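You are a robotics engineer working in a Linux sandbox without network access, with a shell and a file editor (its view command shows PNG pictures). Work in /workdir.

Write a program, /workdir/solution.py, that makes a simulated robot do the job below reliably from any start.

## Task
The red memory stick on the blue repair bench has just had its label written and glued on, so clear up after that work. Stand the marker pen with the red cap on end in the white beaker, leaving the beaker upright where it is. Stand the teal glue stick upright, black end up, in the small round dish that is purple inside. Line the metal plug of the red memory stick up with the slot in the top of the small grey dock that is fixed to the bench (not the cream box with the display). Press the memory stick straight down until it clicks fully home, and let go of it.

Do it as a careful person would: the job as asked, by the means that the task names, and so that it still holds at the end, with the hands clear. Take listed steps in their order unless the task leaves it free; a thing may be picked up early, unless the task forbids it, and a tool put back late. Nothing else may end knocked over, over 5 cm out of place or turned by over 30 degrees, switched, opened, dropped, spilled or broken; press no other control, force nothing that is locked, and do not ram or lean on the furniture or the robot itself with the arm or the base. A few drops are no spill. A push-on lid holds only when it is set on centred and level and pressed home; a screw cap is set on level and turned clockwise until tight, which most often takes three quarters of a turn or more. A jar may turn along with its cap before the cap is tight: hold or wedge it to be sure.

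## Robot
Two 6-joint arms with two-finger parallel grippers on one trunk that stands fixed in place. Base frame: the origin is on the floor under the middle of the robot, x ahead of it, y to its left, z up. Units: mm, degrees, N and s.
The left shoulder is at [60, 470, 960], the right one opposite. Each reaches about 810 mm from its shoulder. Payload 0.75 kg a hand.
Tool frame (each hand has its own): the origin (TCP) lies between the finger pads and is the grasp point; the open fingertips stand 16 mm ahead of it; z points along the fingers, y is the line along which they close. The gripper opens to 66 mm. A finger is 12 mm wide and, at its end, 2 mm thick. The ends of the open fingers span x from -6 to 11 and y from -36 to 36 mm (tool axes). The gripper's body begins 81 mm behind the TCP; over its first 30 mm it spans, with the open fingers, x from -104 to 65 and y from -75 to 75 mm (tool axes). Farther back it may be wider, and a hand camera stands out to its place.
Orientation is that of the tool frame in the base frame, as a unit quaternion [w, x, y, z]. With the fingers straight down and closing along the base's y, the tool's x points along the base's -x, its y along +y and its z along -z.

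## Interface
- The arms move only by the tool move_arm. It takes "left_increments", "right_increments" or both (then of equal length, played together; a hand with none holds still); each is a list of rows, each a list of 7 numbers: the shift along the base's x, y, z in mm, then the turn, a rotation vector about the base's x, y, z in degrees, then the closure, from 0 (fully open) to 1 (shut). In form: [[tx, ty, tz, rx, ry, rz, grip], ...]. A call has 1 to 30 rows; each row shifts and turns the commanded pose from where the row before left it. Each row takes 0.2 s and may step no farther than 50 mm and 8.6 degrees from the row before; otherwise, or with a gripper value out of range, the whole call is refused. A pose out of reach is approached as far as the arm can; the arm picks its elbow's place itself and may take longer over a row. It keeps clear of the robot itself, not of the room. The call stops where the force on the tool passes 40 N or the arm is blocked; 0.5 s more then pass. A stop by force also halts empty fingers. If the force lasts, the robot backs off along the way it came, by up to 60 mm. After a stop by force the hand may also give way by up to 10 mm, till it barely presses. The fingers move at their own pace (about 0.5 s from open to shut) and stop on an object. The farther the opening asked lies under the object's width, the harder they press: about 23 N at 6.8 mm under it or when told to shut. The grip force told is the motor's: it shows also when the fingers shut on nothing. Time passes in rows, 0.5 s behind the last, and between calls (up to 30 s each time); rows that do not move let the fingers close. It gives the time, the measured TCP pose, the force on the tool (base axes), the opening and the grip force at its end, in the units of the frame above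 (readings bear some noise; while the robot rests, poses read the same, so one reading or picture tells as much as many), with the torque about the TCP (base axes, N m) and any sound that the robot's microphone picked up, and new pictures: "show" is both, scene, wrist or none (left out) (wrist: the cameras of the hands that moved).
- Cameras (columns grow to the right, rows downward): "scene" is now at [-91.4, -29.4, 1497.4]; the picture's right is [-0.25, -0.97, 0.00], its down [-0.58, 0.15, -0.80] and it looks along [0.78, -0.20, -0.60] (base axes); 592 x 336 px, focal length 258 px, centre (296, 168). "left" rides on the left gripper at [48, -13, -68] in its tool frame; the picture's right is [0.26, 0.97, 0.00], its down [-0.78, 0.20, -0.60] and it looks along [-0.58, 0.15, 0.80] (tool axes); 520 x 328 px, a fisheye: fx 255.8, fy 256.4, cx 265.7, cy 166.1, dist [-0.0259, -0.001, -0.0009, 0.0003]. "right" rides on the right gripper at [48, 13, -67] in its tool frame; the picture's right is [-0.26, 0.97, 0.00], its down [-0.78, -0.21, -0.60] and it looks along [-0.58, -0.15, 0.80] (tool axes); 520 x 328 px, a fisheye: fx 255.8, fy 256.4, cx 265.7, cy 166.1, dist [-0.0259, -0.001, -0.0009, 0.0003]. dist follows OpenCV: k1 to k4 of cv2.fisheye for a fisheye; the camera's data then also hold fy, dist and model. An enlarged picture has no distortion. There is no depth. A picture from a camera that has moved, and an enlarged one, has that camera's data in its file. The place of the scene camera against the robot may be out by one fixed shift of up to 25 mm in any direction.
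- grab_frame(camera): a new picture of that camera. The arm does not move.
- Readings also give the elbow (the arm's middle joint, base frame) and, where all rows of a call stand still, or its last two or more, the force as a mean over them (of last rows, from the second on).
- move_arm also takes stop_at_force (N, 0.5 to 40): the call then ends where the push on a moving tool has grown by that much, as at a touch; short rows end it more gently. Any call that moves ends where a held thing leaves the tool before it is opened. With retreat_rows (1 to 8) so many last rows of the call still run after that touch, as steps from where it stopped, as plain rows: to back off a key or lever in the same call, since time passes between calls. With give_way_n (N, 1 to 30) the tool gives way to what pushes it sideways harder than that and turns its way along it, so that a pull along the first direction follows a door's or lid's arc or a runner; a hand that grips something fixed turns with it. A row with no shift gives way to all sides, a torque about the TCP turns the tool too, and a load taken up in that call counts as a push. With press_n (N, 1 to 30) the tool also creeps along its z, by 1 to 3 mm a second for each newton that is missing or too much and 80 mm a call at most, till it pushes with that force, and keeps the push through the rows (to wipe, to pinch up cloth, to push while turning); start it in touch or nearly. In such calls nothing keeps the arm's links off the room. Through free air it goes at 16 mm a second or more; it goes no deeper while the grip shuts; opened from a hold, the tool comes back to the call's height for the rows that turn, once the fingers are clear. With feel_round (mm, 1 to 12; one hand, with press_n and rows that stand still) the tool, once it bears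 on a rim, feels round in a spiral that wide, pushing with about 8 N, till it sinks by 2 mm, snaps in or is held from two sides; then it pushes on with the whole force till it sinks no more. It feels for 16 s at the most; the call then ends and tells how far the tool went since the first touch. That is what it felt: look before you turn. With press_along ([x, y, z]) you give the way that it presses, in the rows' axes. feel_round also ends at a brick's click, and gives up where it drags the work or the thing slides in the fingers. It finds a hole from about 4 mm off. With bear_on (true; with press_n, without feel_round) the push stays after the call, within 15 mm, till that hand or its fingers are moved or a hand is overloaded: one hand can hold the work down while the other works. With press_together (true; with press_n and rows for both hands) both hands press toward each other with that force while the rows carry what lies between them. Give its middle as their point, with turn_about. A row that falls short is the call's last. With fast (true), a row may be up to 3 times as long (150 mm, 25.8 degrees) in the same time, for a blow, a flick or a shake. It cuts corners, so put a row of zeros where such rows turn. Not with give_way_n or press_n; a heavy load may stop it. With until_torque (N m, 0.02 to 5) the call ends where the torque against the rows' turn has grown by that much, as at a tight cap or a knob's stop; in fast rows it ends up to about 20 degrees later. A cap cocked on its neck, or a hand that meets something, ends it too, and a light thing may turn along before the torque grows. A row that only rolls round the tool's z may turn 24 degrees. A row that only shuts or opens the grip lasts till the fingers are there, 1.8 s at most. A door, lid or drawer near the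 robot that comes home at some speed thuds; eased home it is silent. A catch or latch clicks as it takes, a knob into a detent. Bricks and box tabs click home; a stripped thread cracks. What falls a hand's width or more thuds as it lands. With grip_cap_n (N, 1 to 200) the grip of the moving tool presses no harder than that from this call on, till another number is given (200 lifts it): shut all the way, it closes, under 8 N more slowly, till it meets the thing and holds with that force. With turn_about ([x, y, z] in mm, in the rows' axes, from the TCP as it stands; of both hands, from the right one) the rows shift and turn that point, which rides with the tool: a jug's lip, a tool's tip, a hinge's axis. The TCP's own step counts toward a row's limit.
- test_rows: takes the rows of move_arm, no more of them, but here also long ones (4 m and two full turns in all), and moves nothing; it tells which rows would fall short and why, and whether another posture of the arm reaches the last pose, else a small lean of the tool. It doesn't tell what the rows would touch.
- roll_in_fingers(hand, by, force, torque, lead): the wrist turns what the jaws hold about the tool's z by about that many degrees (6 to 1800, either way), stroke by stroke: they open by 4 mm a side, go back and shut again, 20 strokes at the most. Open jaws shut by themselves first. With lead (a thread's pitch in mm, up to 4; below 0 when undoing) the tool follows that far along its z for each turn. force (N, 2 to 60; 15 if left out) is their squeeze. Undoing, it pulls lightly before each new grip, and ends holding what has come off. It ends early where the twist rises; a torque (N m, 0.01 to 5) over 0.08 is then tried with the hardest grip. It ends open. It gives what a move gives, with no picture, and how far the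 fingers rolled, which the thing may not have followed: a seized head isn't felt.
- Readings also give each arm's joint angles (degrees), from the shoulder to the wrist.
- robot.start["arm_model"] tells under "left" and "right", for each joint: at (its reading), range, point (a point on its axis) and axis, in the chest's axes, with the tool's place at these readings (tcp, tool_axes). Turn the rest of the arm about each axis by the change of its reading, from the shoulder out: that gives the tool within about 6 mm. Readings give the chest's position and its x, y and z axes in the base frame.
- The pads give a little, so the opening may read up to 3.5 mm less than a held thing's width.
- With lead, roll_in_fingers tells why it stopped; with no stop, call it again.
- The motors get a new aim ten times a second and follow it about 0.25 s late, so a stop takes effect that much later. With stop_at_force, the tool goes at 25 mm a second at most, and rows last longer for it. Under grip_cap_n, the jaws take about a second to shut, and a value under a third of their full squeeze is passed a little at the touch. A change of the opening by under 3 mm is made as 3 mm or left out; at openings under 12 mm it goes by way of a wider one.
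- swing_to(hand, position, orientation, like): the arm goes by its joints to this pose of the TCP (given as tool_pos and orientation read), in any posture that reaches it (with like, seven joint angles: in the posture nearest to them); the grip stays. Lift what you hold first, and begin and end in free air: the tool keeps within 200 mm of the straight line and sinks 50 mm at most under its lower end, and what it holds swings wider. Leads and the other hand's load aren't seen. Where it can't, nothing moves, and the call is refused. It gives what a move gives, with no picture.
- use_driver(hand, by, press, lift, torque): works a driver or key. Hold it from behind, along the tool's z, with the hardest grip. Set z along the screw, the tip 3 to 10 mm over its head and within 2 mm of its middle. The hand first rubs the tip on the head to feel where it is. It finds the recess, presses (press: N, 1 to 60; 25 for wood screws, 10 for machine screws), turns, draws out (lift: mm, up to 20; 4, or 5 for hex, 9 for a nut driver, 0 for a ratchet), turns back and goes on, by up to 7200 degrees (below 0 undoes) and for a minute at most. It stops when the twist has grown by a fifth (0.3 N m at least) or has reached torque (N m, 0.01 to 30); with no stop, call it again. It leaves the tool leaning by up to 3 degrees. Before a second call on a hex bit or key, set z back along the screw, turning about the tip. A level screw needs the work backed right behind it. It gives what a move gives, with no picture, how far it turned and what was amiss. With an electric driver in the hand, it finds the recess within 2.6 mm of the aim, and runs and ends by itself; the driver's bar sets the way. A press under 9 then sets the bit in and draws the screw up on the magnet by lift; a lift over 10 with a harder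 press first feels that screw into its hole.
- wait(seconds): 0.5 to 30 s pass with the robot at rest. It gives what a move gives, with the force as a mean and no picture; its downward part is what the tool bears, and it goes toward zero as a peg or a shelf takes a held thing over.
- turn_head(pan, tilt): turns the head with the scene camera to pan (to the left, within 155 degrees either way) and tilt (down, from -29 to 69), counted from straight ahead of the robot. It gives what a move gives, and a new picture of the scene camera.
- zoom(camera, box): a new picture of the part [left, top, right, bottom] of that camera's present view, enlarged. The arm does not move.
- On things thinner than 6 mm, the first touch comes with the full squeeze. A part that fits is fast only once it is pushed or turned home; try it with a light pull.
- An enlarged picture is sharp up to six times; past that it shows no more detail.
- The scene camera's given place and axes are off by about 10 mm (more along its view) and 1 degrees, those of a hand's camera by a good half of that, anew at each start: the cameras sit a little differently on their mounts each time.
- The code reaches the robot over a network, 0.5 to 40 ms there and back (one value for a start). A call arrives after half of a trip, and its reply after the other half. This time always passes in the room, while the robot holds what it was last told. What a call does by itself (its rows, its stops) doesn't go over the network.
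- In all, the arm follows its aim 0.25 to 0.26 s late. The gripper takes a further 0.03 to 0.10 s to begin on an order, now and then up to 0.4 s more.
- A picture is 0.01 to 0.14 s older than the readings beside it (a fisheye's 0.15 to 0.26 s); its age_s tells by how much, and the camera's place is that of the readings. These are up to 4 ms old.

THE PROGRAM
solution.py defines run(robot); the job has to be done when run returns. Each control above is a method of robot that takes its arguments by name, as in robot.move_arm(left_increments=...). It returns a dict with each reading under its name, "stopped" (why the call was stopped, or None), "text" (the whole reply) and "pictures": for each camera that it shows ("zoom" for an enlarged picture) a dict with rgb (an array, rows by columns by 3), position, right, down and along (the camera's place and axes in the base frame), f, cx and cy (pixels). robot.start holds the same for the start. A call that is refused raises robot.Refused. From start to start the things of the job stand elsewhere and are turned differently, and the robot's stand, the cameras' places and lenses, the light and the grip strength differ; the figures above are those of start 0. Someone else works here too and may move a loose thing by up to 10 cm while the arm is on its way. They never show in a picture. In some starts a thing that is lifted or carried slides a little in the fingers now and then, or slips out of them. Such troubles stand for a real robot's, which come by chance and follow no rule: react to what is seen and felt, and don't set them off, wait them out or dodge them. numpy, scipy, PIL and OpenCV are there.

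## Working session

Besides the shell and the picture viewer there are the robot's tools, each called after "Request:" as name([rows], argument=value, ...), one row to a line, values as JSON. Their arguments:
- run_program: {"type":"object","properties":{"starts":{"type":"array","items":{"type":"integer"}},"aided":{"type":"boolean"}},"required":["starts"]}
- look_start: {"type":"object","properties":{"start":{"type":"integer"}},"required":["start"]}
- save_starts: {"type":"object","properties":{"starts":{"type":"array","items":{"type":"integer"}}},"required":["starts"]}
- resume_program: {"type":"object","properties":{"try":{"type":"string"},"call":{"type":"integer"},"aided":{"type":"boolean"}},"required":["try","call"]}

Start 0 reads:
t: 0.0
left_tool_pos: [300.9, 470.0, 1158.2]
left_orientation: [-0.002, 0.0, 1.0, 0.001]
left_force: [0.7, -0.6, 0.7]
left_torque: [-0.01, 0.02, -0.04]
left_opening: 65.9
left_gripper_force: 0.0
left_joint angles: [0.0, -19.3, 0.0, 90.8, -0.1, 108.8, -0.1]
left_elbow: [17.2, 469.9, 1263.0]
right_tool_pos: [300.7, -470.1, 1158.3]
right_orientation: [-0.004, 0.001, 1.0, 0.001]
right_force: [0.0, -0.1, 0.4]
right_torque: [-0.02, -0.05, 0.02]
right_opening: 65.9
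right_gripper_force: 0.0
right_joint angles: [0.0, -19.2, 0.0, 90.7, 0.1, 108.9, 0.1]
right_elbow: [17.9, -470.2, 1263.0]
chest position: [-0.0, -0.2, 959.8]
chest axes: [[1.0, 0.0, 0.0], [0.0, 1.0, 0.0], [0.0, 0.0, 1.0]]
head pan, tilt: [-14.3, 36.6]
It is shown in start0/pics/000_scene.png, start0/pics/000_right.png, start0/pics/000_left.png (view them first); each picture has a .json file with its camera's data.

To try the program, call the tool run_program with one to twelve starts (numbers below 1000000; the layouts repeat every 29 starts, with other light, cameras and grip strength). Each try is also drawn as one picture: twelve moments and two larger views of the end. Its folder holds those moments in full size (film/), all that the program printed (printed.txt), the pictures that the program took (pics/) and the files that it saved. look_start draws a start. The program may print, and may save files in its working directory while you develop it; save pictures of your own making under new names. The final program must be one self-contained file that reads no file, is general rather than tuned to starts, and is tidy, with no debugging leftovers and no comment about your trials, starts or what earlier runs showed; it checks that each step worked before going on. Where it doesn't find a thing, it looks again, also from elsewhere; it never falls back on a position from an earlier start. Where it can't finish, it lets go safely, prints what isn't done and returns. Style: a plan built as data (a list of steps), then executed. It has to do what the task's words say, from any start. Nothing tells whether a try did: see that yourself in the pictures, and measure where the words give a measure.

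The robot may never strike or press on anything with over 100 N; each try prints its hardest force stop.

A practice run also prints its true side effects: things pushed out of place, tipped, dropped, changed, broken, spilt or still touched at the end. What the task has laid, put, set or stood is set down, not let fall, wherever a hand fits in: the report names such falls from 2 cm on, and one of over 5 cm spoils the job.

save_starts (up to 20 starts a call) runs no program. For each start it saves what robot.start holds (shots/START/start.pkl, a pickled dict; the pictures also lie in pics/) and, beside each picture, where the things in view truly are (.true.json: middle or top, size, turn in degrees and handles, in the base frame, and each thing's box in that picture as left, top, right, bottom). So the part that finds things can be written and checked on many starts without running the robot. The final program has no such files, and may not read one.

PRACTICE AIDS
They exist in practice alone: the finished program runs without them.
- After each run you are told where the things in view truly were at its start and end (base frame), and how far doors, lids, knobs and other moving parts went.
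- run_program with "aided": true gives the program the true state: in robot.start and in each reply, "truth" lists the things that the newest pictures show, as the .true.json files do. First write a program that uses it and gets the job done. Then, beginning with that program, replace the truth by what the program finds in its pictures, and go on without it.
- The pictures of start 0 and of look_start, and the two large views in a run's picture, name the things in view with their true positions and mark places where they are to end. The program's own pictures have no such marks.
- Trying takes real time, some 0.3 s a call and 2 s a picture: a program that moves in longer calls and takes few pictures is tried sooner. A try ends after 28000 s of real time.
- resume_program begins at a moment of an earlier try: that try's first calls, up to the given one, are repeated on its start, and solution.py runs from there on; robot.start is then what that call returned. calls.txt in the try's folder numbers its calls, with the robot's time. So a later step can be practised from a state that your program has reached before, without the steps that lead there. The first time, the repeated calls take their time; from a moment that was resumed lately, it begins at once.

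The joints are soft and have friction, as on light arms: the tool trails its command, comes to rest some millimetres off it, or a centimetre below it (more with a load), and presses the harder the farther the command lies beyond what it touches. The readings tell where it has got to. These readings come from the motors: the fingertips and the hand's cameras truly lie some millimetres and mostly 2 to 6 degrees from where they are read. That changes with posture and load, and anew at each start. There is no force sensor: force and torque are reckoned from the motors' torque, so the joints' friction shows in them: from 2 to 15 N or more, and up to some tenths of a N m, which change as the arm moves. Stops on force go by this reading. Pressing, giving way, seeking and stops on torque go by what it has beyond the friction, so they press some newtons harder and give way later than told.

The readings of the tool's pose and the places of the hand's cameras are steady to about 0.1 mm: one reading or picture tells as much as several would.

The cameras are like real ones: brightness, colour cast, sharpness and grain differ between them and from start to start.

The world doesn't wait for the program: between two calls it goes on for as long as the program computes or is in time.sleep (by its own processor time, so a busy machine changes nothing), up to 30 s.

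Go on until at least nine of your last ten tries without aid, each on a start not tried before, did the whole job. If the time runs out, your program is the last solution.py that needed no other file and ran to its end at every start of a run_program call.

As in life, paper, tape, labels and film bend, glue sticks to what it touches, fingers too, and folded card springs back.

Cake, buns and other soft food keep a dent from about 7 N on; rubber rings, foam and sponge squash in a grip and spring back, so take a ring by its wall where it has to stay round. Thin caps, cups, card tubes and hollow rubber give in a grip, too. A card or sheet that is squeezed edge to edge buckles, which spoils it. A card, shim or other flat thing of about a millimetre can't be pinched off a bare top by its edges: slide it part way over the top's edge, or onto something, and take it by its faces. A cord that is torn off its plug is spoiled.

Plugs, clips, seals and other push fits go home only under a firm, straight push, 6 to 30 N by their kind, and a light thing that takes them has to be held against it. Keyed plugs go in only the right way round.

```bash
cd /workdir; ls -laR . | head -50; for f in start0/pics/*.json; do echo $f; cat $f; echo; done; nproc; python3 -c "import cv2, numpy, scipy; print(cv2.__version__, numpy.__version__, scipy.__version__)"; python3 --version
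```

```text
.:
total 16
drwxr-xr-x  4 agent agent 4096 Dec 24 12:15 .
drwxr-xr-x 22 root  root  4096 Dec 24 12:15 ..
drwxr-xr-x  2 agent agent 4096 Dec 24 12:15 pics
drwxr-xr-x  3 agent agent 4096 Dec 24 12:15 start0

./pics:
total 8
drwxr-xr-x 2 agent agent 4096 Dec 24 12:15 .
drwxr-xr-x 4 agent agent 4096 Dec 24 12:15 ..

./start0:
total 12
drwxr-xr-x 3 agent agent 4096 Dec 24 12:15 .
drwxr-xr-x 4 agent agent 4096 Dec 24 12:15 ..
drwxr-xr-x 2 agent agent 4096 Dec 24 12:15 pics

./start0/pics:
total 808
drwxr-xr-x 2 agent agent   4096 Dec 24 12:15 .
drwxr-xr-x 3 agent agent   4096 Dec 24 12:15 ..
-rw-r--r-- 1 agent agent    271 Jan  1  1970 000_left.json
-rw-r--r-- 1 agent agent 257805 Jan  1  1970 000_left.png
-rw-r--r-- 1 agent agent    276 Jan  1  1970 000_right.json
-rw-r--r-- 1 agent agent 227914 Jan  1  1970 000_right.png
-rw-r--r-- 1 agent agent    197 Jan  1  1970 000_scene.json
-rw-r--r-- 1 agent agent 319419 Jan  1  1970 000_scene.png
start0/pics/000_left.json
{"position": [252.7, 458.4, 1226.5], "right": [-0.2547, 0.967, 0.0031], "down": [0.7788, 0.2033, 0.5933], "along": [0.5732, 0.1535, -0.805], "f": 255.8, "cx": 265.7, "cy": 166.1, "fy": 256.4, "dist": [-0.0259, -0.001, -0.0009, 0.0003], "model": "fisheye", "age_s": 0.187}
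start0/pics/000_right.json
{"position": [253.2, -456.1, 1227.2], "right": [0.2589, 0.9659, -0.0012], "down": [0.7802, -0.2084, 0.5899], "along": [0.5695, -0.1537, -0.8075], "f": 255.8, "cx": 265.7, "cy": 166.1, "fy": 256.4, "dist": [-0.0259, -0.001, -0.0009, 0.0003], "model": "fisheye", "age_s": 0.246}
start0/pics/000_scene.json
{"position": [-91.4, -29.4, 1497.4], "right": [-0.2465, -0.9691, 0.0], "down": [-0.5785, 0.1471, -0.8023], "along": [0.7776, -0.1978, -0.5969], "f": 257.5, "cx": 296.0, "cy": 168.0, "age_s": 0.087}
2
4.12.0 2.3.5 1.16.1
Python 3.13.15
```

View /workdir/start0/pics/000_scene.png

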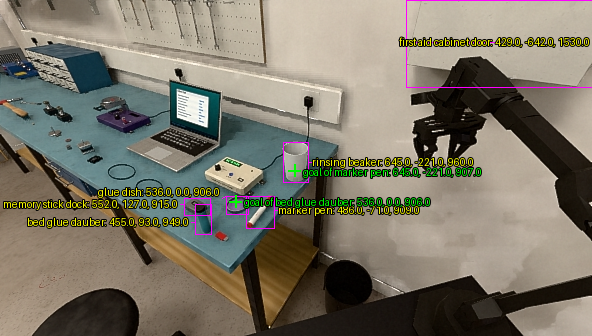

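View /workdir/start0/pics/000_right.png

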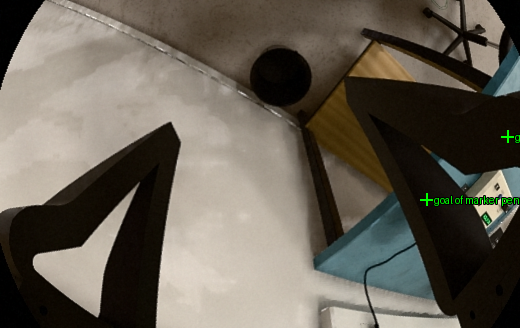

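View /workdir/start0/pics/000_left.png

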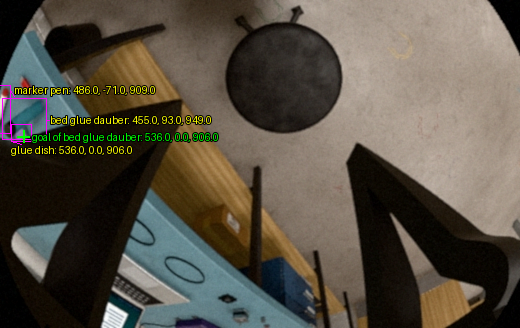

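Request:
save_starts(starts=[0,1,2,3,4,5,6,7,8,9,10,11,12,13,14,15,16,17,18,19])

```text
shots/0: start.pkl, pics/000_scene.true.json, pics/000_right.true.json, pics/000_left.true.json
shots/1: start.pkl, pics/000_scene.true.json, pics/000_right.true.json, pics/000_left.true.json
shots/2: start.pkl, pics/000_scene.true.json, pics/000_right.true.json, pics/000_left.true.json
shots/3: start.pkl, pics/000_scene.true.json, pics/000_right.true.json, pics/000_left.true.json
shots/4: start.pkl, pics/000_scene.true.json, pics/000_right.true.json, pics/000_left.true.json
shots/5: start.pkl, pics/000_scene.true.json, pics/000_right.true.json, pics/000_left.true.json
shots/6: start.pkl, pics/000_scene.true.json, pics/000_right.true.json, pics/000_left.true.json
shots/7: start.pkl, pics/000_scene.true.json, pics/000_right.true.json, pics/000_left.true.json
shots/8: start.pkl, pics/000_scene.true.json, pics/000_right.true.json, pics/000_left.true.json
shots/9: start.pkl, pics/000_scene.true.json, pics/000_right.true.json, pics/000_left.true.json
shots/10: start.pkl, pics/000_scene.true.json, pics/000_right.true.json, pics/000_left.true.json
shots/11: start.pkl, pics/000_scene.true.json, pics/000_right.true.json, pics/000_left.true.json
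shots/12: start.pkl, pics/000_scene.true.json, pics/000_right.true.json, pics/000_left.true.json
shots/13: start.pkl, pics/000_scene.true.json, pics/000_right.true.json, pics/000_left.true.json
shots/14: start.pkl, pics/000_scene.true.json, pics/000_right.true.json, pics/000_left.true.json
shots/15: start.pkl, pics/000_scene.true.json, pics/000_right.true.json, pics/000_left.true.json
shots/16: start.pkl, pics/000_scene.true.json, pics/000_right.true.json, pics/000_left.true.json
shots/17: start.pkl, pics/000_scene.true.json, pics/000_right.true.json, pics/000_left.true.json
shots/18: start.pkl, pics/000_scene.true.json, pics/000_right.true.json, pics/000_left.true.json
shots/19: start.pkl, pics/000_scene.true.json, pics/000_right.true.json, pics/000_left.true.json
```

Request:
save_starts(starts=[20,21,22,23,24,25,26,27,28])

```text
shots/20: start.pkl, pics/000_scene.true.json, pics/000_right.true.json, pics/000_left.true.json
shots/21: start.pkl, pics/000_scene.true.json, pics/000_right.true.json, pics/000_left.true.json
shots/22: start.pkl, pics/000_scene.true.json, pics/000_right.true.json, pics/000_left.true.json
shots/23: start.pkl, pics/000_scene.true.json, pics/000_right.true.json, pics/000_left.true.json
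shots/24: start.pkl, pics/000_scene.true.json, pics/000_right.true.json, pics/000_left.true.json
shots/25: start.pkl, pics/000_scene.true.json, pics/000_right.true.json, pics/000_left.true.json
shots/26: start.pkl, pics/000_scene.true.json, pics/000_right.true.json, pics/000_left.true.json
shots/27: start.pkl, pics/000_scene.true.json, pics/000_right.true.json, pics/000_left.true.json
shots/28: start.pkl, pics/000_scene.true.json, pics/000_right.true.json, pics/000_left.true.json
```

```bash
cd /workdir; ls -R shots/0; cat shots/0/pics/000_scene.true.json; echo; python3 -c "
import pickle
d=pickle.load(open('shots/0/start.pkl','rb'))
for k,v in d.items():
    if k=='pictures':
        for c,p in v.items(): print(c,{a:(b if a!='rgb' else b.shape) for a,b in p.items()})
    else: print(k,repr(v))
"
```

```text
shots/0:
pics
start.pkl

shots/0/pics:
000_left.json
000_left.png
000_left.true.json
000_right.json
000_right.png
000_right.true.json
000_scene.json
000_scene.png
000_scene.true.json
{"time_s": 0.0, "things": [{"name": "marker pen", "centre": [486.0, -71.0, 909.0], "size": [135.0, 20.0, 18.0], "yaw": -39.0, "tilt": 0, "foot_top_z": [900.0, 918.0], "box": [246, 196, 274, 228]}, {"name": "rinsing beaker", "centre": [645.0, -221.0, 960.0], "size": [88.0, 86.0, 120.0], "yaw": 78.0, "tilt": 0, "foot_top_z": [900.0, 1020.0], "box": [283, 142, 308, 182]}, {"name": "bed glue dauber", "centre": [455.0, 93.0, 949.0], "size": [27.0, 26.0, 98.0], "yaw": -10.0, "tilt": 0, "foot_top_z": [900.0, 998.0], "box": [195, 204, 211, 234]}, {"name": "glue dish", "centre": [536.0, 0.0, 906.0], "size": [70.0, 70.0, 12.0], "yaw": 169.0, "tilt": 0, "foot_top_z": [900.0, 912.0], "box": [226, 196, 248, 214]}, {"name": "memory stick dock", "centre": [552.0, 127.0, 915.0], "size": [100.0, 40.0,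 30.0], "yaw": -135.0, "tilt": 0, "foot_top_z": [900.0, 930.0], "box": [184, 198, 210, 215]}, {"name": "first aid cabinet door", "centre": [429.0, -642.0, 1530.0], "handles": [[312.0, -713.0, 1484.0]], "moves": "turns", "axis": [0.0, 0.0, -1.0], "pivot": [550.0, -509.0, 1530.0], "now": 0.0, "shut_open": [0.0, 105.0], "box": [406, 0, 592, 87]}]}
stopped None
text 't: 0.0\nleft_tool_pos: [300.9, 470.0, 1158.2]\nleft_orientation: [-0.002, 0.0, 1.0, 0.001]\nleft_force: [0.7, -0.6, 0.7]\nleft_torque: [-0.01, 0.02, -0.04]\nleft_opening: 65.9\nleft_gripper_force: 0.0\nleft_joint angles: [0.0, -19.3, 0.0, 90.8, -0.1, 108.8, -0.1]\nleft_elbow: [17.2, 469.9, 1263.0]\nright_tool_pos: [300.7, -470.1, 1158.3]\nright_orientation: [-0.004, 0.001, 1.0, 0.001]\nright_force: [0.0, -0.1, 0.4]\nright_torque: [-0.02, -0.05, 0.02]\nright_opening: 65.9\nright_gripper_force: 0.0\nright_joint angles: [0.0, -19.2, 0.0, 90.7, 0.1, 108.9, 0.1]\nright_elbow: [17.9, -470.2, 1263.0]\nchest position: [-0.0, -0.2, 959.8]\nchest axes: [[1.0, 0.0, 0.0], [0.0, 1.0, 0.0], [0.0, 0.0, 1.0]]\nhead pan, tilt: [-14.3, 36.6]'
t 0.0
left_tool_pos [300.9, 470.0, 1158.2]
left_orientation [-0.002, 0.0, 1.0, 0.001]
left_force [0.7, -0.6, 0.7]
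left_torque [-0.01, 0.02, -0.04]
left_opening 65.9
left_gripper_force 0.0
left_joint angles [0.0, -19.3, 0.0, 90.8, -0.1, 108.8, -0.1]
left_elbow [17.2, 469.9, 1263.0]
right_tool_pos [300.7, -470.1, 1158.3]
right_orientation [-0.004, 0.001, 1.0, 0.001]
right_force [0.0, -0.1, 0.4]
right_torque [-0.02, -0.05, 0.02]
right_opening 65.9
right_gripper_force 0.0
right_joint angles [0.0, -19.2, 0.0, 90.7, 0.1, 108.9, 0.1]
right_elbow [17.9, -470.2, 1263.0]
chest position [-0.0, -0.2, 959.8]
chest axes [[1.0, 0.0, 0.0], [0.0, 1.0, 0.0], [0.0, 0.0, 1.0]]
head pan, tilt [-14.3, 36.6]
scene {'position': array([ -91.4,  -29.4, 1497.4]), 'right': array([-0.2465, -0.9691,  0.    ]), 'down': array([-0.5785,  0.1471, -0.8023]), 'along': array([ 0.7776, -0.1978, -0.5969]), 'f': 257.5, 'cx': 296.0, 'cy': 168.0, 'age_s': 0.087, 'rgb': (336, 592, 3)}
right {'position': array([ 253.2, -456.1, 1227.2]), 'right': array([ 0.2589,  0.9659, -0.0012]), 'down': array([ 0.7802, -0.2084,  0.5899]), 'along': array([ 0.5695, -0.1537, -0.8075]), 'f': 255.8, 'cx': 265.7, 'cy': 166.1, 'fy': 256.4, 'dist': array([-0.0259, -0.001 , -0.0009,  0.0003]), 'model': 'fisheye', 'age_s': 0.246, 'rgb': (328, 520, 3)}
left {'position': array([ 252.7,  458.4, 1226.5]), 'right': array([-0.2547,  0.967 ,  0.0031]), 'down': array([0.7788, 0.2033, 0.5933]), 'along': array([ 0.5732,  0.1535, -0.805 ]), 'f': 255.8, 'cx': 265.7, 'cy': 166.1, 'fy': 256.4, 'dist': array([-0.0259, -0.001 , -0.0009,  0.0003]), 'model': 'fisheye', 'age_s': 0.187, 'rgb': (328, 520, 3)}
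arm_model {'left': {'at': [0.04, -19.29, 0.0, 90.77, -0.14, 108.77, -0.09], 'range': [[-175.0, 175.0], [-104.0, 70.0], [0.0, 0.0], [2.0, 178.0], [-175.0, 175.0], [-105.0, 126.0], [-175.0, 175.0]], 'point': [[60.0, 470.0, -48.0], [60.0, 470.0, 0.0], [60.0, 470.0, 0.0], [17.1, 470.0, 302.8], [206.7, 469.9, 366.4], [301.6, 469.8, 398.1], [301.1, 470.1, 293.4]], 'axis': [[0.0, 0.0, -1.0], [0.0008, 1.0, 0.0], [0.0, 0.0, 0.0], [0.0008, 1.0, 0.0], [-0.9482, 0.0007, -0.3177], [0.0, 1.0, 0.0023], [0.0043, -0.0023, 1.0]], 'slides': [False, False, False, False, False, False, False], 'tcp': [300.8, 470.3, 198.4], 'tool_axes': [[-1.0, 0.0008, 0.0035], [0.0008, 1.0, 0.0023], [-0.0035, 0.0023, -1.0]]}, 'right': {'at': [-0.03, -19.2, 0.0, 90.73, 0.07, 108.91, 0.09], 'range': [[-175.0, 175.0], [-104.0, 70.0], [0.0, 0.0], [2.0, 178.0], [-175.0, 175.0], [-105.0, 126.0], [-175.0, 175.0]], 'point': [[60.0, -470.0, -48.1], [60.0, -470.0, 0.0], [60.0, -470.0, 0.0], [17.6, -470.0, 302.9], [207.3, -470.1, 366.2], [302.1, -470.1, 397.9], [301.3, -470.0, 293.2]], 'axis': [[0.0, 0.0, 1.0], [0.0004, 1.0, 0.0], [0.0, 0.0, 0.0], [0.0004, 1.0, 0.0], [0.9485, -0.0004, 0.3167], [0.0, 1.0, 0.0012], [-0.0078, 0.0012, -1.0]], 'slides': [False, False, False, False, False, False, False], 'tcp': [300.7, -469.9, 198.2], 'tool_axes': [[-1.0, 0.0025, 0.007], [0.0025, 1.0, 0.0012], [-0.007, 0.0012, -1.0]]}}
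```

Request:
look_start(start=1)

```text
t: 0.0
left_tool_pos: [292.5, 200.6, 1207.3]
left_orientation: [-0.003, 0.001, 1.0, 0.003]
left_force: [-0.2, 0.2, -1.5]
left_torque: [-0.05, -0.02, -0.04]
left_opening: 66.0
left_gripper_force: 0.0
left_joint angles: [49.2, 8.6, 0.0, 49.3, 0.1, 122.7, 49.1]
left_elbow: [128.1, 391.1, 1247.9]
right_tool_pos: [300.2, -470.1, 1157.8]
right_orientation: [-0.004, 0.0, 1.0, 0.001]
right_force: [-0.1, 0.2, -0.4]
right_torque: [0.07, -0.02, 0.01]
right_opening: 66.0
right_gripper_force: 0.0
right_joint angles: [-0.1, -19.2, 0.0, 90.8, 0.1, 108.9, -0.2]
right_elbow: [17.0, -470.0, 1263.1]
chest position: [0.1, 0.1, 960.1]
chest axes: [[1.0, 0.0, 0.0], [0.0, 1.0, 0.0], [0.0, 0.0, 1.0]]
head pan, tilt: [-5.9, 42.7]
pictures: runs/003_start1/pics/000_scene.png, runs/003_start1/pics/000_right.png, runs/003_start1/pics/000_left.png
```

```bash
cd /workdir; cat > /tmp/m.py <<'E'
import pickle, json, numpy as np, cv2
for s in range(29):
    d=pickle.load(open(f'shots/{s}/start.pkl','rb'))
    t=json.load(open(f'shots/{s}/pics/000_scene.true.json'))
    print(s,'L',d['left_tool_pos'],'R',d['right_tool_pos'],d['head pan, tilt'],d['chest position'],d['pictures']['scene']['position'],d['pictures']['scene']['f'])
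    for th in t['things']:
        print('    ',th['name'],th['centre'],th.get('size'),th.get('yaw'),th.get('tilt'),th.get('foot_top_z'))
ims=[pickle.load(open(f'shots/{s}/start.pkl','rb'))['pictures']['scene']['rgb'] for s in range(29)]
for k in range(0,29,6):
    g=ims[k:k+6]
    while len(g)<6: g.append(np.zeros_like(g[0]))
    m=np.vstack([np.hstack(g[i:i+2]) for i in range(0,6,2)])
    cv2.imwrite(f'/tmp/mont{k}.png',cv2.resize(m[:,:,::-1],None,fx=1.5,fy=1.5,interpolation=cv2.INTER_CUBIC))
E
python3 /tmp/m.py
```

```text
0 L [300.9, 470.0, 1158.2] R [300.7, -470.1, 1158.3] [-14.3, 36.6] [-0.0, -0.2, 959.8] [ -91.4  -29.4 1497.4] 257.5
     marker pen [486.0, -71.0, 909.0] [135.0, 20.0, 18.0] -39.0 0 [900.0, 918.0]
     rinsing beaker [645.0, -221.0, 960.0] [88.0, 86.0, 120.0] 78.0 0 [900.0, 1020.0]
     bed glue dauber [455.0, 93.0, 949.0] [27.0, 26.0, 98.0] -10.0 0 [900.0, 998.0]
     glue dish [536.0, 0.0, 906.0] [70.0, 70.0, 12.0] 169.0 0 [900.0, 912.0]
     memory stick dock [552.0, 127.0, 915.0] [100.0, 40.0, 30.0] -135.0 0 [900.0, 930.0]
     first aid cabinet door [429.0, -642.0, 1530.0] None None None None
1 L [292.5, 200.6, 1207.3] R [300.2, -470.1, 1157.8] [-5.9, 42.7] [0.1, 0.1, 960.1] [ -95.   -11.6 1485.3] 227.6
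     marker pen [477.0, 58.0, 909.0] [135.0, 20.0, 18.0] -80.0 0 [900.0, 918.0]
     rinsing beaker [626.0, -171.0, 960.0] [88.0, 86.0, 120.0] 139.0 0 [900.0, 1020.0]
     bed glue dauber [435.0, 158.0, 949.0] [27.0, 26.0, 98.0] -147.0 0 [900.0, 998.0]
     glue dish [581.0, 112.0, 906.0] [70.0, 70.0, 12.0] -86.0 0 [900.0, 912.0]
     memory stick dock [516.0, 163.0, 915.0] [100.0, 40.0, 30.0] -135.0 0 [900.0, 930.0]
     memory stick [382.0, 85.0, 904.0] [18.0, 9.0, 41.0] 135.0 90 [900.0, 909.0]
     first aid cabinet door [393.0, -606.0, 1530.0] None None None None
     writer copy button [617.0, 45.0, 944.0] None None None None
2 L [300.6, 470.3, 1157.9] R [300.4, -469.9, 1158.2] [11.9, 41.6] [0.1, 0.1, 960.0] [ -95.5   23.5 1487.4] 236.1
     marker pen [467.0, -33.0, 909.0] [135.0, 20.0, 18.0] -31.0 0 [900.0, 918.0]
     rinsing beaker [626.0, -183.0, 960.0] [88.0, 86.0, 120.0] 122.0 0 [900.0, 1020.0]
     bed glue dauber [467.0, 139.0, 949.0] [27.0, 26.0, 98.0] 158.0 0 [900.0, 998.0]
     glue dish [566.0, 25.0, 906.0] [70.0, 70.0, 12.0] 116.0 0 [900.0, 912.0]
     memory stick dock [552.0, 127.0, 915.0] [100.0, 40.0, 30.0] -135.0 0 [900.0, 930.0]
3 L [299.9, 470.2, 1158.3] R [300.7, -469.8, 1157.8] [8.9, 48.1] [-0.0, -0.2, 960.0] [-102.8   16.3 1474.7] 263.2
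     marker pen [465.0, -57.0, 909.0] [135.0, 20.0, 18.0] 126.0 0 [900.0, 918.0]
     rinsing beaker [609.0, -183.0, 960.0] [88.0, 86.0, 120.0] -23.0 0 [900.0, 1020.0]
     bed glue dauber [549.0, 185.0, 949.0] [27.0, 26.0, 98.0] -42.0 0 [900.0, 998.0]
     glue dish [587.0, 69.0, 906.0] [70.0, 70.0, 12.0] 37.0 0 [900.0, 912.0]
     memory stick dock [552.0, 127.0, 915.0] [100.0, 40.0, 30.0] -135.0 0 [900.0, 930.0]
4 L [300.3, 469.6, 1158.0] R [300.6, -470.4, 1158.0] [-5.6, 42.5] [0.2, -0.1, 959.9] [ -94.7  -11.1 1485.5] 237.3
     marker pen [442.0, -77.0, 909.0] [135.0, 20.0, 18.0] 135.0 0 [900.0, 918.0]
     rinsing beaker [649.0, -190.0, 960.0] [88.0, 86.0, 120.0] -53.0 0 [900.0, 1020.0]
     bed glue dauber [470.0, 103.0, 949.0] [27.0, 26.0, 98.0] 61.0 0 [900.0, 998.0]
     glue dish [541.0, 45.0, 906.0] [70.0, 70.0, 12.0] 103.0 0 [900.0, 912.0]
     memory stick dock [552.0, 127.0, 915.0] [100.0, 40.0, 30.0] -135.0 0 [900.0, 930.0]
     first aid cabinet door [429.0, -642.0, 1530.0] None None None None
5 L [300.0, 470.2, 1158.2] R [300.5, -469.6, 1158.5] [1.2, 36.9] [-0.1, -0.1, 959.8] [ -88.     2.6 1496.8] 205.4
     marker pen [521.0, -43.0, 909.0] [135.0, 20.0, 18.0] -36.0 0 [900.0, 918.0]
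     rinsing beaker [680.0, -175.0, 960.0] [88.0, 86.0, 120.0] 106.0 0 [900.0, 1020.0]
     bed glue dauber [564.0, 216.0, 949.0] [27.0, 26.0, 98.0] 39.0 0 [900.0, 998.0]
     glue dish [524.0, 76.0, 906.0] [70.0, 70.0, 12.0] 136.0 0 [900.0, 912.0]
     memory stick dock [587.0, 163.0, 915.0] [100.0, 40.0, 30.0] -135.0 0 [900.0, 930.0]
     first aid cabinet door [464.0, -606.0, 1530.0] None None None None
6 L [300.1, 189.4, 1207.5] R [300.5, -470.4, 1158.9] [-11.2, 33.9] [-0.1, -0.2, 960.0] [ -87.4  -23.8 1503.2] 260.8
     marker pen [481.0, 55.0, 909.0] [135.0, 20.0, 18.0] 131.0 0 [900.0, 918.0]
     rinsing beaker [650.0, -175.0, 960.0] [88.0, 86.0, 120.0] 123.0 0 [900.0, 1020.0]
     bed glue dauber [460.0, 198.0, 949.0] [27.0, 26.0, 98.0] -35.0 0 [900.0, 998.0]
     glue dish [549.0, 115.0, 906.0] [70.0, 70.0, 12.0] 55.0 0 [900.0, 912.0]
     memory stick dock [552.0, 198.0, 915.0] [100.0, 40.0, 30.0] -135.0 0 [900.0, 930.0]
     memory stick [418.0, 121.0, 904.0] [18.0, 9.0, 41.0] 135.0 90 [900.0, 909.0]
     first aid cabinet door [429.0, -571.0, 1530.0] None None None None
7 L [300.2, 470.1, 1158.7] R [300.5, -470.1, 1158.2] [-0.2, 31.5] [0.0, 0.1, 960.1] [-8.3000e+01 -5.0000e-01  1.5084e+03] 273.3
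     marker pen [481.0, -14.0, 909.0] [135.0, 20.0, 18.0] -37.0 0 [900.0, 918.0]
     rinsing beaker [697.0, -205.0, 960.0] [88.0, 86.0, 120.0] -98.0 0 [900.0, 1020.0]
     bed glue dauber [545.0, 226.0, 949.0] [27.0, 26.0, 98.0] -86.0 0 [900.0, 998.0]
     glue dish [530.0, 52.0, 906.0] [70.0, 70.0, 12.0] 51.0 0 [900.0, 912.0]
     memory stick dock [587.0, 163.0, 915.0] [100.0, 40.0, 30.0] -135.0 0 [900.0, 930.0]
     first aid cabinet door [464.0, -606.0, 1530.0] None None None None
8 L [299.9, 470.4, 1157.9] R [300.2, -469.4, 1158.4] [7.7, 44.4] [0.2, -0.0, 960.1] [ -97.6   14.7 1481.7] 235.5
     marker pen [578.0, -83.0, 909.0] [135.0, 20.0, 18.0] -123.0 0 [900.0, 918.0]
     rinsing beaker [653.0, -177.0, 960.0] [88.0, 86.0, 120.0] -139.0 0 [900.0, 1020.0]
     bed glue dauber [605.0, 194.0, 949.0] [27.0, 26.0, 98.0] -117.0 0 [900.0, 998.0]
     glue dish [561.0, 29.0, 906.0] [70.0, 70.0, 12.0] 120.0 0 [900.0, 912.0]
     memory stick dock [622.0, 127.0, 915.0] [100.0, 40.0, 30.0] -135.0 0 [900.0, 930.0]
9 L [300.3, 470.5, 1158.6] R [300.3, -470.0, 1158.5] [-9.0, 43.1] [0.1, -0.1, 960.0] [ -96.3  -17.6 1484.3] 214.4
     marker pen [451.0, -66.0, 909.0] [135.0, 20.0, 18.0] 141.0 0 [900.0, 918.0]
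     rinsing beaker [598.0, -142.0, 960.0] [88.0, 86.0, 120.0] -34.0 0 [900.0, 1020.0]
     bed glue dauber [490.0, 26.0, 949.0] [27.0, 26.0, 98.0] 139.0 0 [900.0, 998.0]
     glue dish [571.0, 44.0, 906.0] [70.0, 70.0, 12.0] 37.0 0 [900.0, 912.0]
     memory stick dock [552.0, 127.0, 915.0] [100.0, 40.0, 30.0] -135.0 0 [900.0, 930.0]
     first aid cabinet door [429.0, -642.0, 1530.0] None None None None
10 L [300.2, 469.5, 1158.3] R [300.4, -470.3, 1158.3] [12.1, 29.4] [0.0, 0.1, 960.0] [ -84.2   26.3 1512.9] 244.9
     marker pen [523.0, -28.0, 909.0] [135.0, 20.0, 18.0] 135.0 0 [900.0, 918.0]
     rinsing beaker [638.0, -129.0, 960.0] [88.0, 86.0, 120.0] -105.0 0 [900.0, 1020.0]
     bed glue dauber [484.0, 175.0, 949.0] [27.0, 26.0, 98.0] -53.0 0 [900.0, 998.0]
     glue dish [549.0, 69.0, 906.0] [70.0, 70.0, 12.0] 126.0 0 [900.0, 912.0]
     memory stick dock [587.0, 163.0, 915.0] [100.0, 40.0, 30.0] -135.0 0 [900.0, 930.0]
     first aid cabinet door [464.0, -606.0, 1530.0] None None None None
11 L [300.3, 469.6, 1158.2] R [300.6, -470.0, 1157.9] [-20.5, 40.2] [0.1, 0.1, 959.9] [ -98.8  -40.5 1490.2] 272.8
     marker pen [479.0, -91.0, 909.0] [135.0, 20.0, 18.0] -24.0 0 [900.0, 918.0]
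     rinsing beaker [657.0, -207.0, 960.0] [88.0, 86.0, 120.0] 42.0 0 [900.0, 1020.0]
     bed glue dauber [489.0, 110.0, 949.0] [27.0, 26.0, 98.0] 40.0 0 [900.0, 998.0]
     glue dish [572.0, 2.0, 906.0] [70.0, 70.0, 12.0] -171.0 0 [900.0, 912.0]
     memory stick dock [587.0, 92.0, 915.0] [100.0, 40.0, 30.0] -135.0 0 [900.0, 930.0]
12 L [300.3, 469.5, 1158.3] R [300.5, -470.7, 1158.1] [10.8, 50.6] [-0.1, -0.0, 960.0] [-106.9   19.1 1470.4] 217.7
     marker pen [488.0, -86.0, 909.0] [135.0, 20.0, 18.0] -17.0 0 [900.0, 918.0]
     rinsing beaker [677.0, -238.0, 960.0] [88.0, 86.0, 120.0] 47.0 0 [900.0, 1020.0]
     bed glue dauber [515.0, 196.0, 949.0] [27.0, 26.0, 98.0] -66.0 0 [900.0, 998.0]
     glue dish [616.0, 83.0, 906.0] [70.0, 70.0, 12.0] -176.0 0 [900.0, 912.0]
     memory stick dock [552.0, 127.0, 915.0] [100.0, 40.0, 30.0] -135.0 0 [900.0, 930.0]
13 L [300.2, 469.8, 1158.0] R [300.8, -469.5, 1158.2] [-12.6, 31.7] [0.1, 0.0, 960.1] [ -86.1  -27.1 1507.9] 210.0
     marker pen [472.0, -45.0, 909.0] [135.0, 20.0, 18.0] 154.0 0 [900.0, 918.0]
     rinsing beaker [635.0, -197.0, 960.0] [88.0, 86.0, 120.0] -62.0 0 [900.0, 1020.0]
     bed glue dauber [473.0, 73.0, 949.0] [27.0, 26.0, 98.0] -80.0 0 [900.0, 998.0]
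     glue dish [602.0, 78.0, 906.0] [70.0, 70.0, 12.0] -145.0 0 [900.0, 912.0]
     memory stick dock [552.0, 127.0, 915.0] [100.0, 40.0, 30.0] -135.0 0 [900.0, 930.0]
     first aid cabinet door [429.0, -642.0, 1530.0] None None None None
14 L [304.3, 182.2, 1207.3] R [300.1, -470.1, 1158.4] [-3.5, 38.7] [0.1, -0.0, 960.2] [ -90.    -7.2 1493.2] 262.2
     marker pen [488.0, -64.0, 909.0] [135.0, 20.0, 18.0] 135.0 0 [900.0, 918.0]
     rinsing beaker [623.0, -193.0, 960.0] [88.0, 86.0, 120.0] 31.0 0 [900.0, 1020.0]
     bed glue dauber [529.0, 174.0, 949.0] [27.0, 26.0, 98.0] -158.0 0 [900.0, 998.0]
     glue dish [501.0, 35.0, 906.0] [70.0, 70.0, 12.0] 158.0 0 [900.0, 912.0]
     memory stick dock [552.0, 127.0, 915.0] [100.0, 40.0, 30.0] -135.0 0 [900.0, 930.0]
     memory stick [418.0, 50.0, 904.0] [18.0, 9.0, 41.0] 135.0 90 [900.0, 909.0]
     first aid cabinet door [429.0, -642.0, 1530.0] None None None None
15 L [300.6, 470.2, 1157.6] R [300.9, -470.0, 1158.0] [-5.6, 44.9] [0.2, -0.0, 960.1] [ -97.8  -10.8 1480.8] 263.7
     marker pen [447.0, -58.0, 909.0] [135.0, 20.0, 18.0] 133.0 0 [900.0, 918.0]
     rinsing beaker [651.0, -202.0, 960.0] [88.0, 86.0, 120.0] -147.0 0 [900.0, 1020.0]
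     bed glue dauber [477.0, 94.0, 949.0] [27.0, 26.0, 98.0] 64.0 0 [900.0, 998.0]
     glue dish [527.0, 37.0, 906.0] [70.0, 70.0, 12.0] 24.0 0 [900.0, 912.0]
     memory stick dock [552.0, 127.0, 915.0] [100.0, 40.0, 30.0] -135.0 0 [900.0, 930.0]
     first aid cabinet door [429.0, -642.0, 1530.0] None None None None
16 L [300.5, 470.0, 1158.4] R [300.6, -470.1, 1158.3] [14.0, 30.6] [0.0, 0.1, 960.0] [ -86.    30.3 1510.2] 250.0
     marker pen [542.0, -122.0, 909.0] [135.0, 20.0, 18.0] 95.0 0 [900.0, 918.0]
     rinsing beaker [661.0, -238.0, 960.0] [88.0, 86.0, 120.0] 66.0 0 [900.0, 1020.0]
     bed glue dauber [445.0, 98.0, 949.0] [27.0, 26.0, 98.0] 94.0 0 [900.0, 998.0]
     glue dish [506.0, 18.0, 906.0] [70.0, 70.0, 12.0] -171.0 0 [900.0, 912.0]
     memory stick dock [552.0, 127.0, 915.0] [100.0, 40.0, 30.0] -135.0 0 [900.0, 930.0]
17 L [300.5, 469.8, 1158.2] R [300.7, -470.2, 1158.1] [9.3, 48.5] [-0.0, 0.1, 959.9] [-103.5   16.9 1474. ] 236.2
     marker pen [482.0, -35.0, 909.0] [135.0, 20.0, 18.0] -47.0 0 [900.0, 918.0]
     rinsing beaker [665.0, -215.0, 960.0] [88.0, 86.0, 120.0] 136.0 0 [900.0, 1020.0]
     bed glue dauber [576.0, 95.0, 949.0] [27.0, 26.0, 98.0] -154.0 0 [900.0, 998.0]
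     glue dish [511.0, 26.0, 906.0] [70.0, 70.0, 12.0] -136.0 0 [900.0, 912.0]
     memory stick dock [552.0, 127.0, 915.0] [100.0, 40.0, 30.0] -135.0 0 [900.0, 930.0]
18 L [300.6, 469.7, 1158.0] R [300.7, -470.2, 1158.4] [-18.4, 35.5] [-0.1, 0.1, 960.1] [ -92.8  -38.  1499.8] 229.9
     marker pen [466.0, -74.0, 909.0] [135.0, 20.0, 18.0] -27.0 0 [900.0, 918.0]
     rinsing beaker [616.0, -194.0, 960.0] [88.0, 86.0, 120.0] 157.0 0 [900.0, 1020.0]
     bed glue dauber [488.0, 109.0, 949.0] [27.0, 26.0, 98.0] -127.0 0 [900.0, 998.0]
     glue dish [585.0, 49.0, 906.0] [70.0, 70.0, 12.0] 25.0 0 [900.0, 912.0]
     memory stick dock [552.0, 127.0, 915.0] [100.0, 40.0, 30.0] -135.0 0 [900.0, 930.0]
     first aid cabinet door [429.0, -642.0, 1530.0] None None None None
19 L [300.2, 470.5, 1158.4] R [300.6, -469.6, 1157.9] [6.2, 37.9] [-0.1, 0.1, 960.0] [ -89.6   12.9 1494.8] 265.2
     marker pen [505.0, -124.0, 909.0] [135.0, 20.0, 18.0] -58.0 0 [900.0, 918.0]
     rinsing beaker [637.0, -204.0, 960.0] [88.0, 86.0, 120.0] 58.0 0 [900.0, 1020.0]
     bed glue dauber [450.0, 129.0, 949.0] [27.0, 26.0, 98.0] 7.0 0 [900.0, 998.0]
     glue dish [510.0, 64.0, 908.0] [70.0, 70.0, 12.0] 67.0 3 [900.0, 916.0]
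     memory stick dock [552.0, 127.0, 915.0] [100.0, 40.0, 30.0] -135.0 0 [900.0, 930.0]
     first aid cabinet door [429.0, -642.0, 1530.0] None None None None
20 L [300.0, 470.0, 1158.2] R [300.9, -469.8, 1158.7] [-13.8, 30.7] [0.0, 0.1, 960.1] [ -86.   -29.6 1510. ] 233.7
     marker pen [529.0, -129.0, 909.0] [135.0, 20.0, 18.0] 132.0 0 [900.0, 918.0]
     rinsing beaker [685.0, -231.0, 960.0] [88.0, 86.0, 120.0] 123.0 0 [900.0, 1020.0]
     bed glue dauber [518.0, 171.0, 949.0] [27.0, 26.0, 98.0] -52.0 0 [900.0, 998.0]
     glue dish [550.0, 47.0, 906.0] [70.0, 70.0, 12.0] 170.0 0 [900.0, 912.0]
     memory stick dock [552.0, 127.0, 915.0] [100.0, 40.0, 30.0] -135.0 0 [900.0, 930.0]
     first aid cabinet door [429.0, -642.0, 1530.0] None None None None
21 L [300.4, 470.3, 1157.8] R [300.2, -470.1, 1158.4] [-14.1, 49.2] [0.0, 0.0, 960.0] [-106.1  -25.2 1472.8] 201.7
     marker pen [530.0, -16.0, 909.0] [135.0, 20.0, 18.0] -57.0 0 [900.0, 918.0]
     rinsing beaker [657.0, -159.0, 960.0] [88.0, 86.0, 120.0] 164.0 0 [900.0, 1020.0]
     bed glue dauber [536.0, 163.0, 949.0] [27.0, 26.0, 98.0] -80.0 0 [900.0, 998.0]
     glue dish [610.0, 74.0, 906.0] [70.0, 70.0, 12.0] -179.0 0 [900.0, 912.0]
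     memory stick dock [587.0, 163.0, 915.0] [100.0, 40.0, 30.0] -135.0 0 [900.0, 930.0]
     first aid cabinet door [464.0, -606.0, 1530.0] None None None None
22 L [272.1, 317.9, 1208.5] R [293.1, -411.3, 1158.0] [-0.1, 43.0] [-0.1, 0.0, 960.0] [-9.4800e+01 -1.0000e-01  1.4847e+03] 252.6
     marker pen [330.0, 84.0, 909.0] [135.0, 20.0, 18.0] 106.0 0 [900.0, 918.0]
     rinsing beaker [493.0, -63.0, 960.0] [88.0, 86.0, 120.0] -116.0 0 [900.0, 1020.0]
     bed glue dauber [235.0, 211.0, 949.0] [27.0, 26.0, 98.0] -179.0 0 [900.0, 998.0]
     glue dish [466.0, 234.0, 906.0] [70.0, 70.0, 12.0] -112.0 0 [900.0, 912.0]
     memory stick dock [410.0, 269.0, 915.0] [100.0, 40.0, 30.0] -135.0 0 [900.0, 930.0]
     memory stick [276.0, 191.0, 904.0] [18.0, 9.0, 41.0] 135.0 90 [900.0, 909.0]
     first aid cabinet door [287.0, -500.0, 1530.0] None None None None
     writer copy button [511.0, 151.0, 944.0] None None None None
     writer file dial [555.0, 194.0, 950.0] None None None None
     timing belt [566.0, 438.0, 903.0] [110.0, 69.0, 6.0] -133.0 0 [900.0, 906.0]
23 L [300.2, 469.7, 1158.7] R [300.4, -470.2, 1158.6] [-4.1, 34.9] [0.1, -0.2, 959.9] [ -86.3   -8.8 1501.1] 203.9
     marker pen [496.0, -48.0, 909.0] [135.0, 20.0, 18.0] 158.0 0 [900.0, 918.0]
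     rinsing beaker [641.0, -200.0, 960.0] [88.0, 86.0, 120.0] -11.0 0 [900.0, 1020.0]
     bed glue dauber [513.0, 137.0, 949.0] [27.0, 26.0, 98.0] -40.0 0 [900.0, 998.0]
     glue dish [569.0, 33.0, 906.0] [70.0, 70.0, 12.0] -67.0 0 [900.0, 912.0]
     memory stick dock [552.0, 127.0, 915.0] [100.0, 40.0, 30.0] -135.0 0 [900.0, 930.0]
     first aid cabinet door [429.0, -642.0, 1530.0] None None None None
24 L [300.2, 470.4, 1158.1] R [300.6, -469.9, 1158.4] [-12.6, 41.8] [0.1, 0.0, 960.2] [ -96.   -24.8 1487. ] 220.3
     marker pen [488.0, -74.0, 909.0] [135.0, 20.0, 18.0] -51.0 0 [900.0, 918.0]
     rinsing beaker [603.0, -165.0, 960.0] [88.0, 86.0, 120.0] -11.0 0 [900.0, 1020.0]
     bed glue dauber [473.0, 100.0, 949.0] [27.0, 26.0, 98.0] -49.0 0 [900.0, 998.0]
     glue dish [614.0, 69.0, 906.0] [70.0, 70.0, 12.0] 169.0 0 [900.0, 912.0]
     memory stick dock [552.0, 127.0, 915.0] [100.0, 40.0, 30.0] -135.0 0 [900.0, 930.0]
     first aid cabinet door [429.0, -642.0, 1530.0] None None None None
25 L [300.2, 469.6, 1158.2] R [300.6, -470.0, 1158.1] [-9.9, 38.5] [-0.1, 0.2, 960.1] [ -91.3  -20.3 1493.7] 276.5
     marker pen [462.0, -56.0, 909.0] [135.0, 20.0, 18.0] -12.0 0 [900.0, 918.0]
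     rinsing beaker [644.0, -206.0, 960.0] [88.0, 86.0, 120.0] 102.0 0 [900.0, 1020.0]
     bed glue dauber [498.0, 160.0, 949.0] [27.0, 26.0, 98.0] -100.0 0 [900.0, 998.0]
     glue dish [597.0, 95.0, 906.0] [70.0, 70.0, 12.0] -53.0 0 [900.0, 912.0]
     memory stick dock [552.0, 127.0, 915.0] [100.0, 40.0, 30.0] -135.0 0 [900.0, 930.0]
     first aid cabinet door [429.0, -642.0, 1530.0] None None None None
26 L [300.4, 470.2, 1158.3] R [300.5, -470.3, 1158.0] [-6.5, 27.7] [-0.0, 0.1, 959.9] [ -81.   -14.3 1516.7] 256.0
     marker pen [576.0, -129.0, 908.0] [135.0, 20.0, 18.0] -105.0 54 [894.0, 922.0]
     rinsing beaker [653.0, -232.0, 960.0] [88.0, 86.0, 120.0] 3.0 0 [900.0, 1020.0]
     bed glue dauber [535.0, 82.0, 949.0] [27.0, 26.0, 98.0] -160.0 0 [900.0, 998.0]
     glue dish [580.0, 8.0, 906.0] [70.0, 70.0, 12.0] -164.0 0 [900.0, 912.0]
     memory stick dock [587.0, 92.0, 915.0] [100.0, 40.0, 30.0] -135.0 0 [900.0, 930.0]
27 L [300.2, 470.1, 1157.8] R [300.3, -470.2, 1158.8] [-3.1, 45.7] [0.1, -0.1, 960.1] [ -98.4   -6.  1479.3] 207.7
     marker pen [469.0, 23.0, 909.0] [135.0, 20.0, 18.0] -36.0 0 [900.0, 918.0]
     rinsing beaker [610.0, -106.0, 960.0] [88.0, 86.0, 120.0] 166.0 0 [900.0, 1020.0]
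     bed glue dauber [450.0, 186.0, 949.0] [27.0, 26.0, 98.0] 58.0 0 [900.0, 998.0]
     glue dish [536.0, 71.0, 906.0] [70.0, 70.0, 12.0] 145.0 0 [900.0, 912.0]
     memory stick dock [552.0, 198.0, 915.0] [100.0, 40.0, 30.0] -135.0 0 [900.0, 930.0]
     first aid cabinet door [429.0, -571.0, 1530.0] None None None None
     memory stick [418.0, 121.0, 904.0] [18.0, 9.0, 41.0] 135.0 90 [900.0, 909.0]
28 L [300.2, 470.4, 1157.6] R [300.4, -469.7, 1158.1] [10.4, 38.7] [0.1, 0.2, 960.1] [ -91.9   21.  1493.1] 203.4
     marker pen [461.0, -41.0, 909.0] [135.0, 20.0, 18.0] -56.0 0 [900.0, 918.0]
     rinsing beaker [667.0, -226.0, 960.0] [88.0, 86.0, 120.0] 167.0 0 [900.0, 1020.0]
     bed glue dauber [448.0, 132.0, 949.0] [27.0, 26.0, 98.0] 7.0 0 [900.0, 998.0]
     glue dish [587.0, 71.0, 906.0] [70.0, 70.0, 12.0] -96.0 0 [900.0, 912.0]
     memory stick dock [552.0, 127.0, 915.0] [100.0, 40.0, 30.0] -135.0 0 [900.0, 930.0]
     first aid cabinet door [429.0, -642.0, 1530.0] None None None None
```

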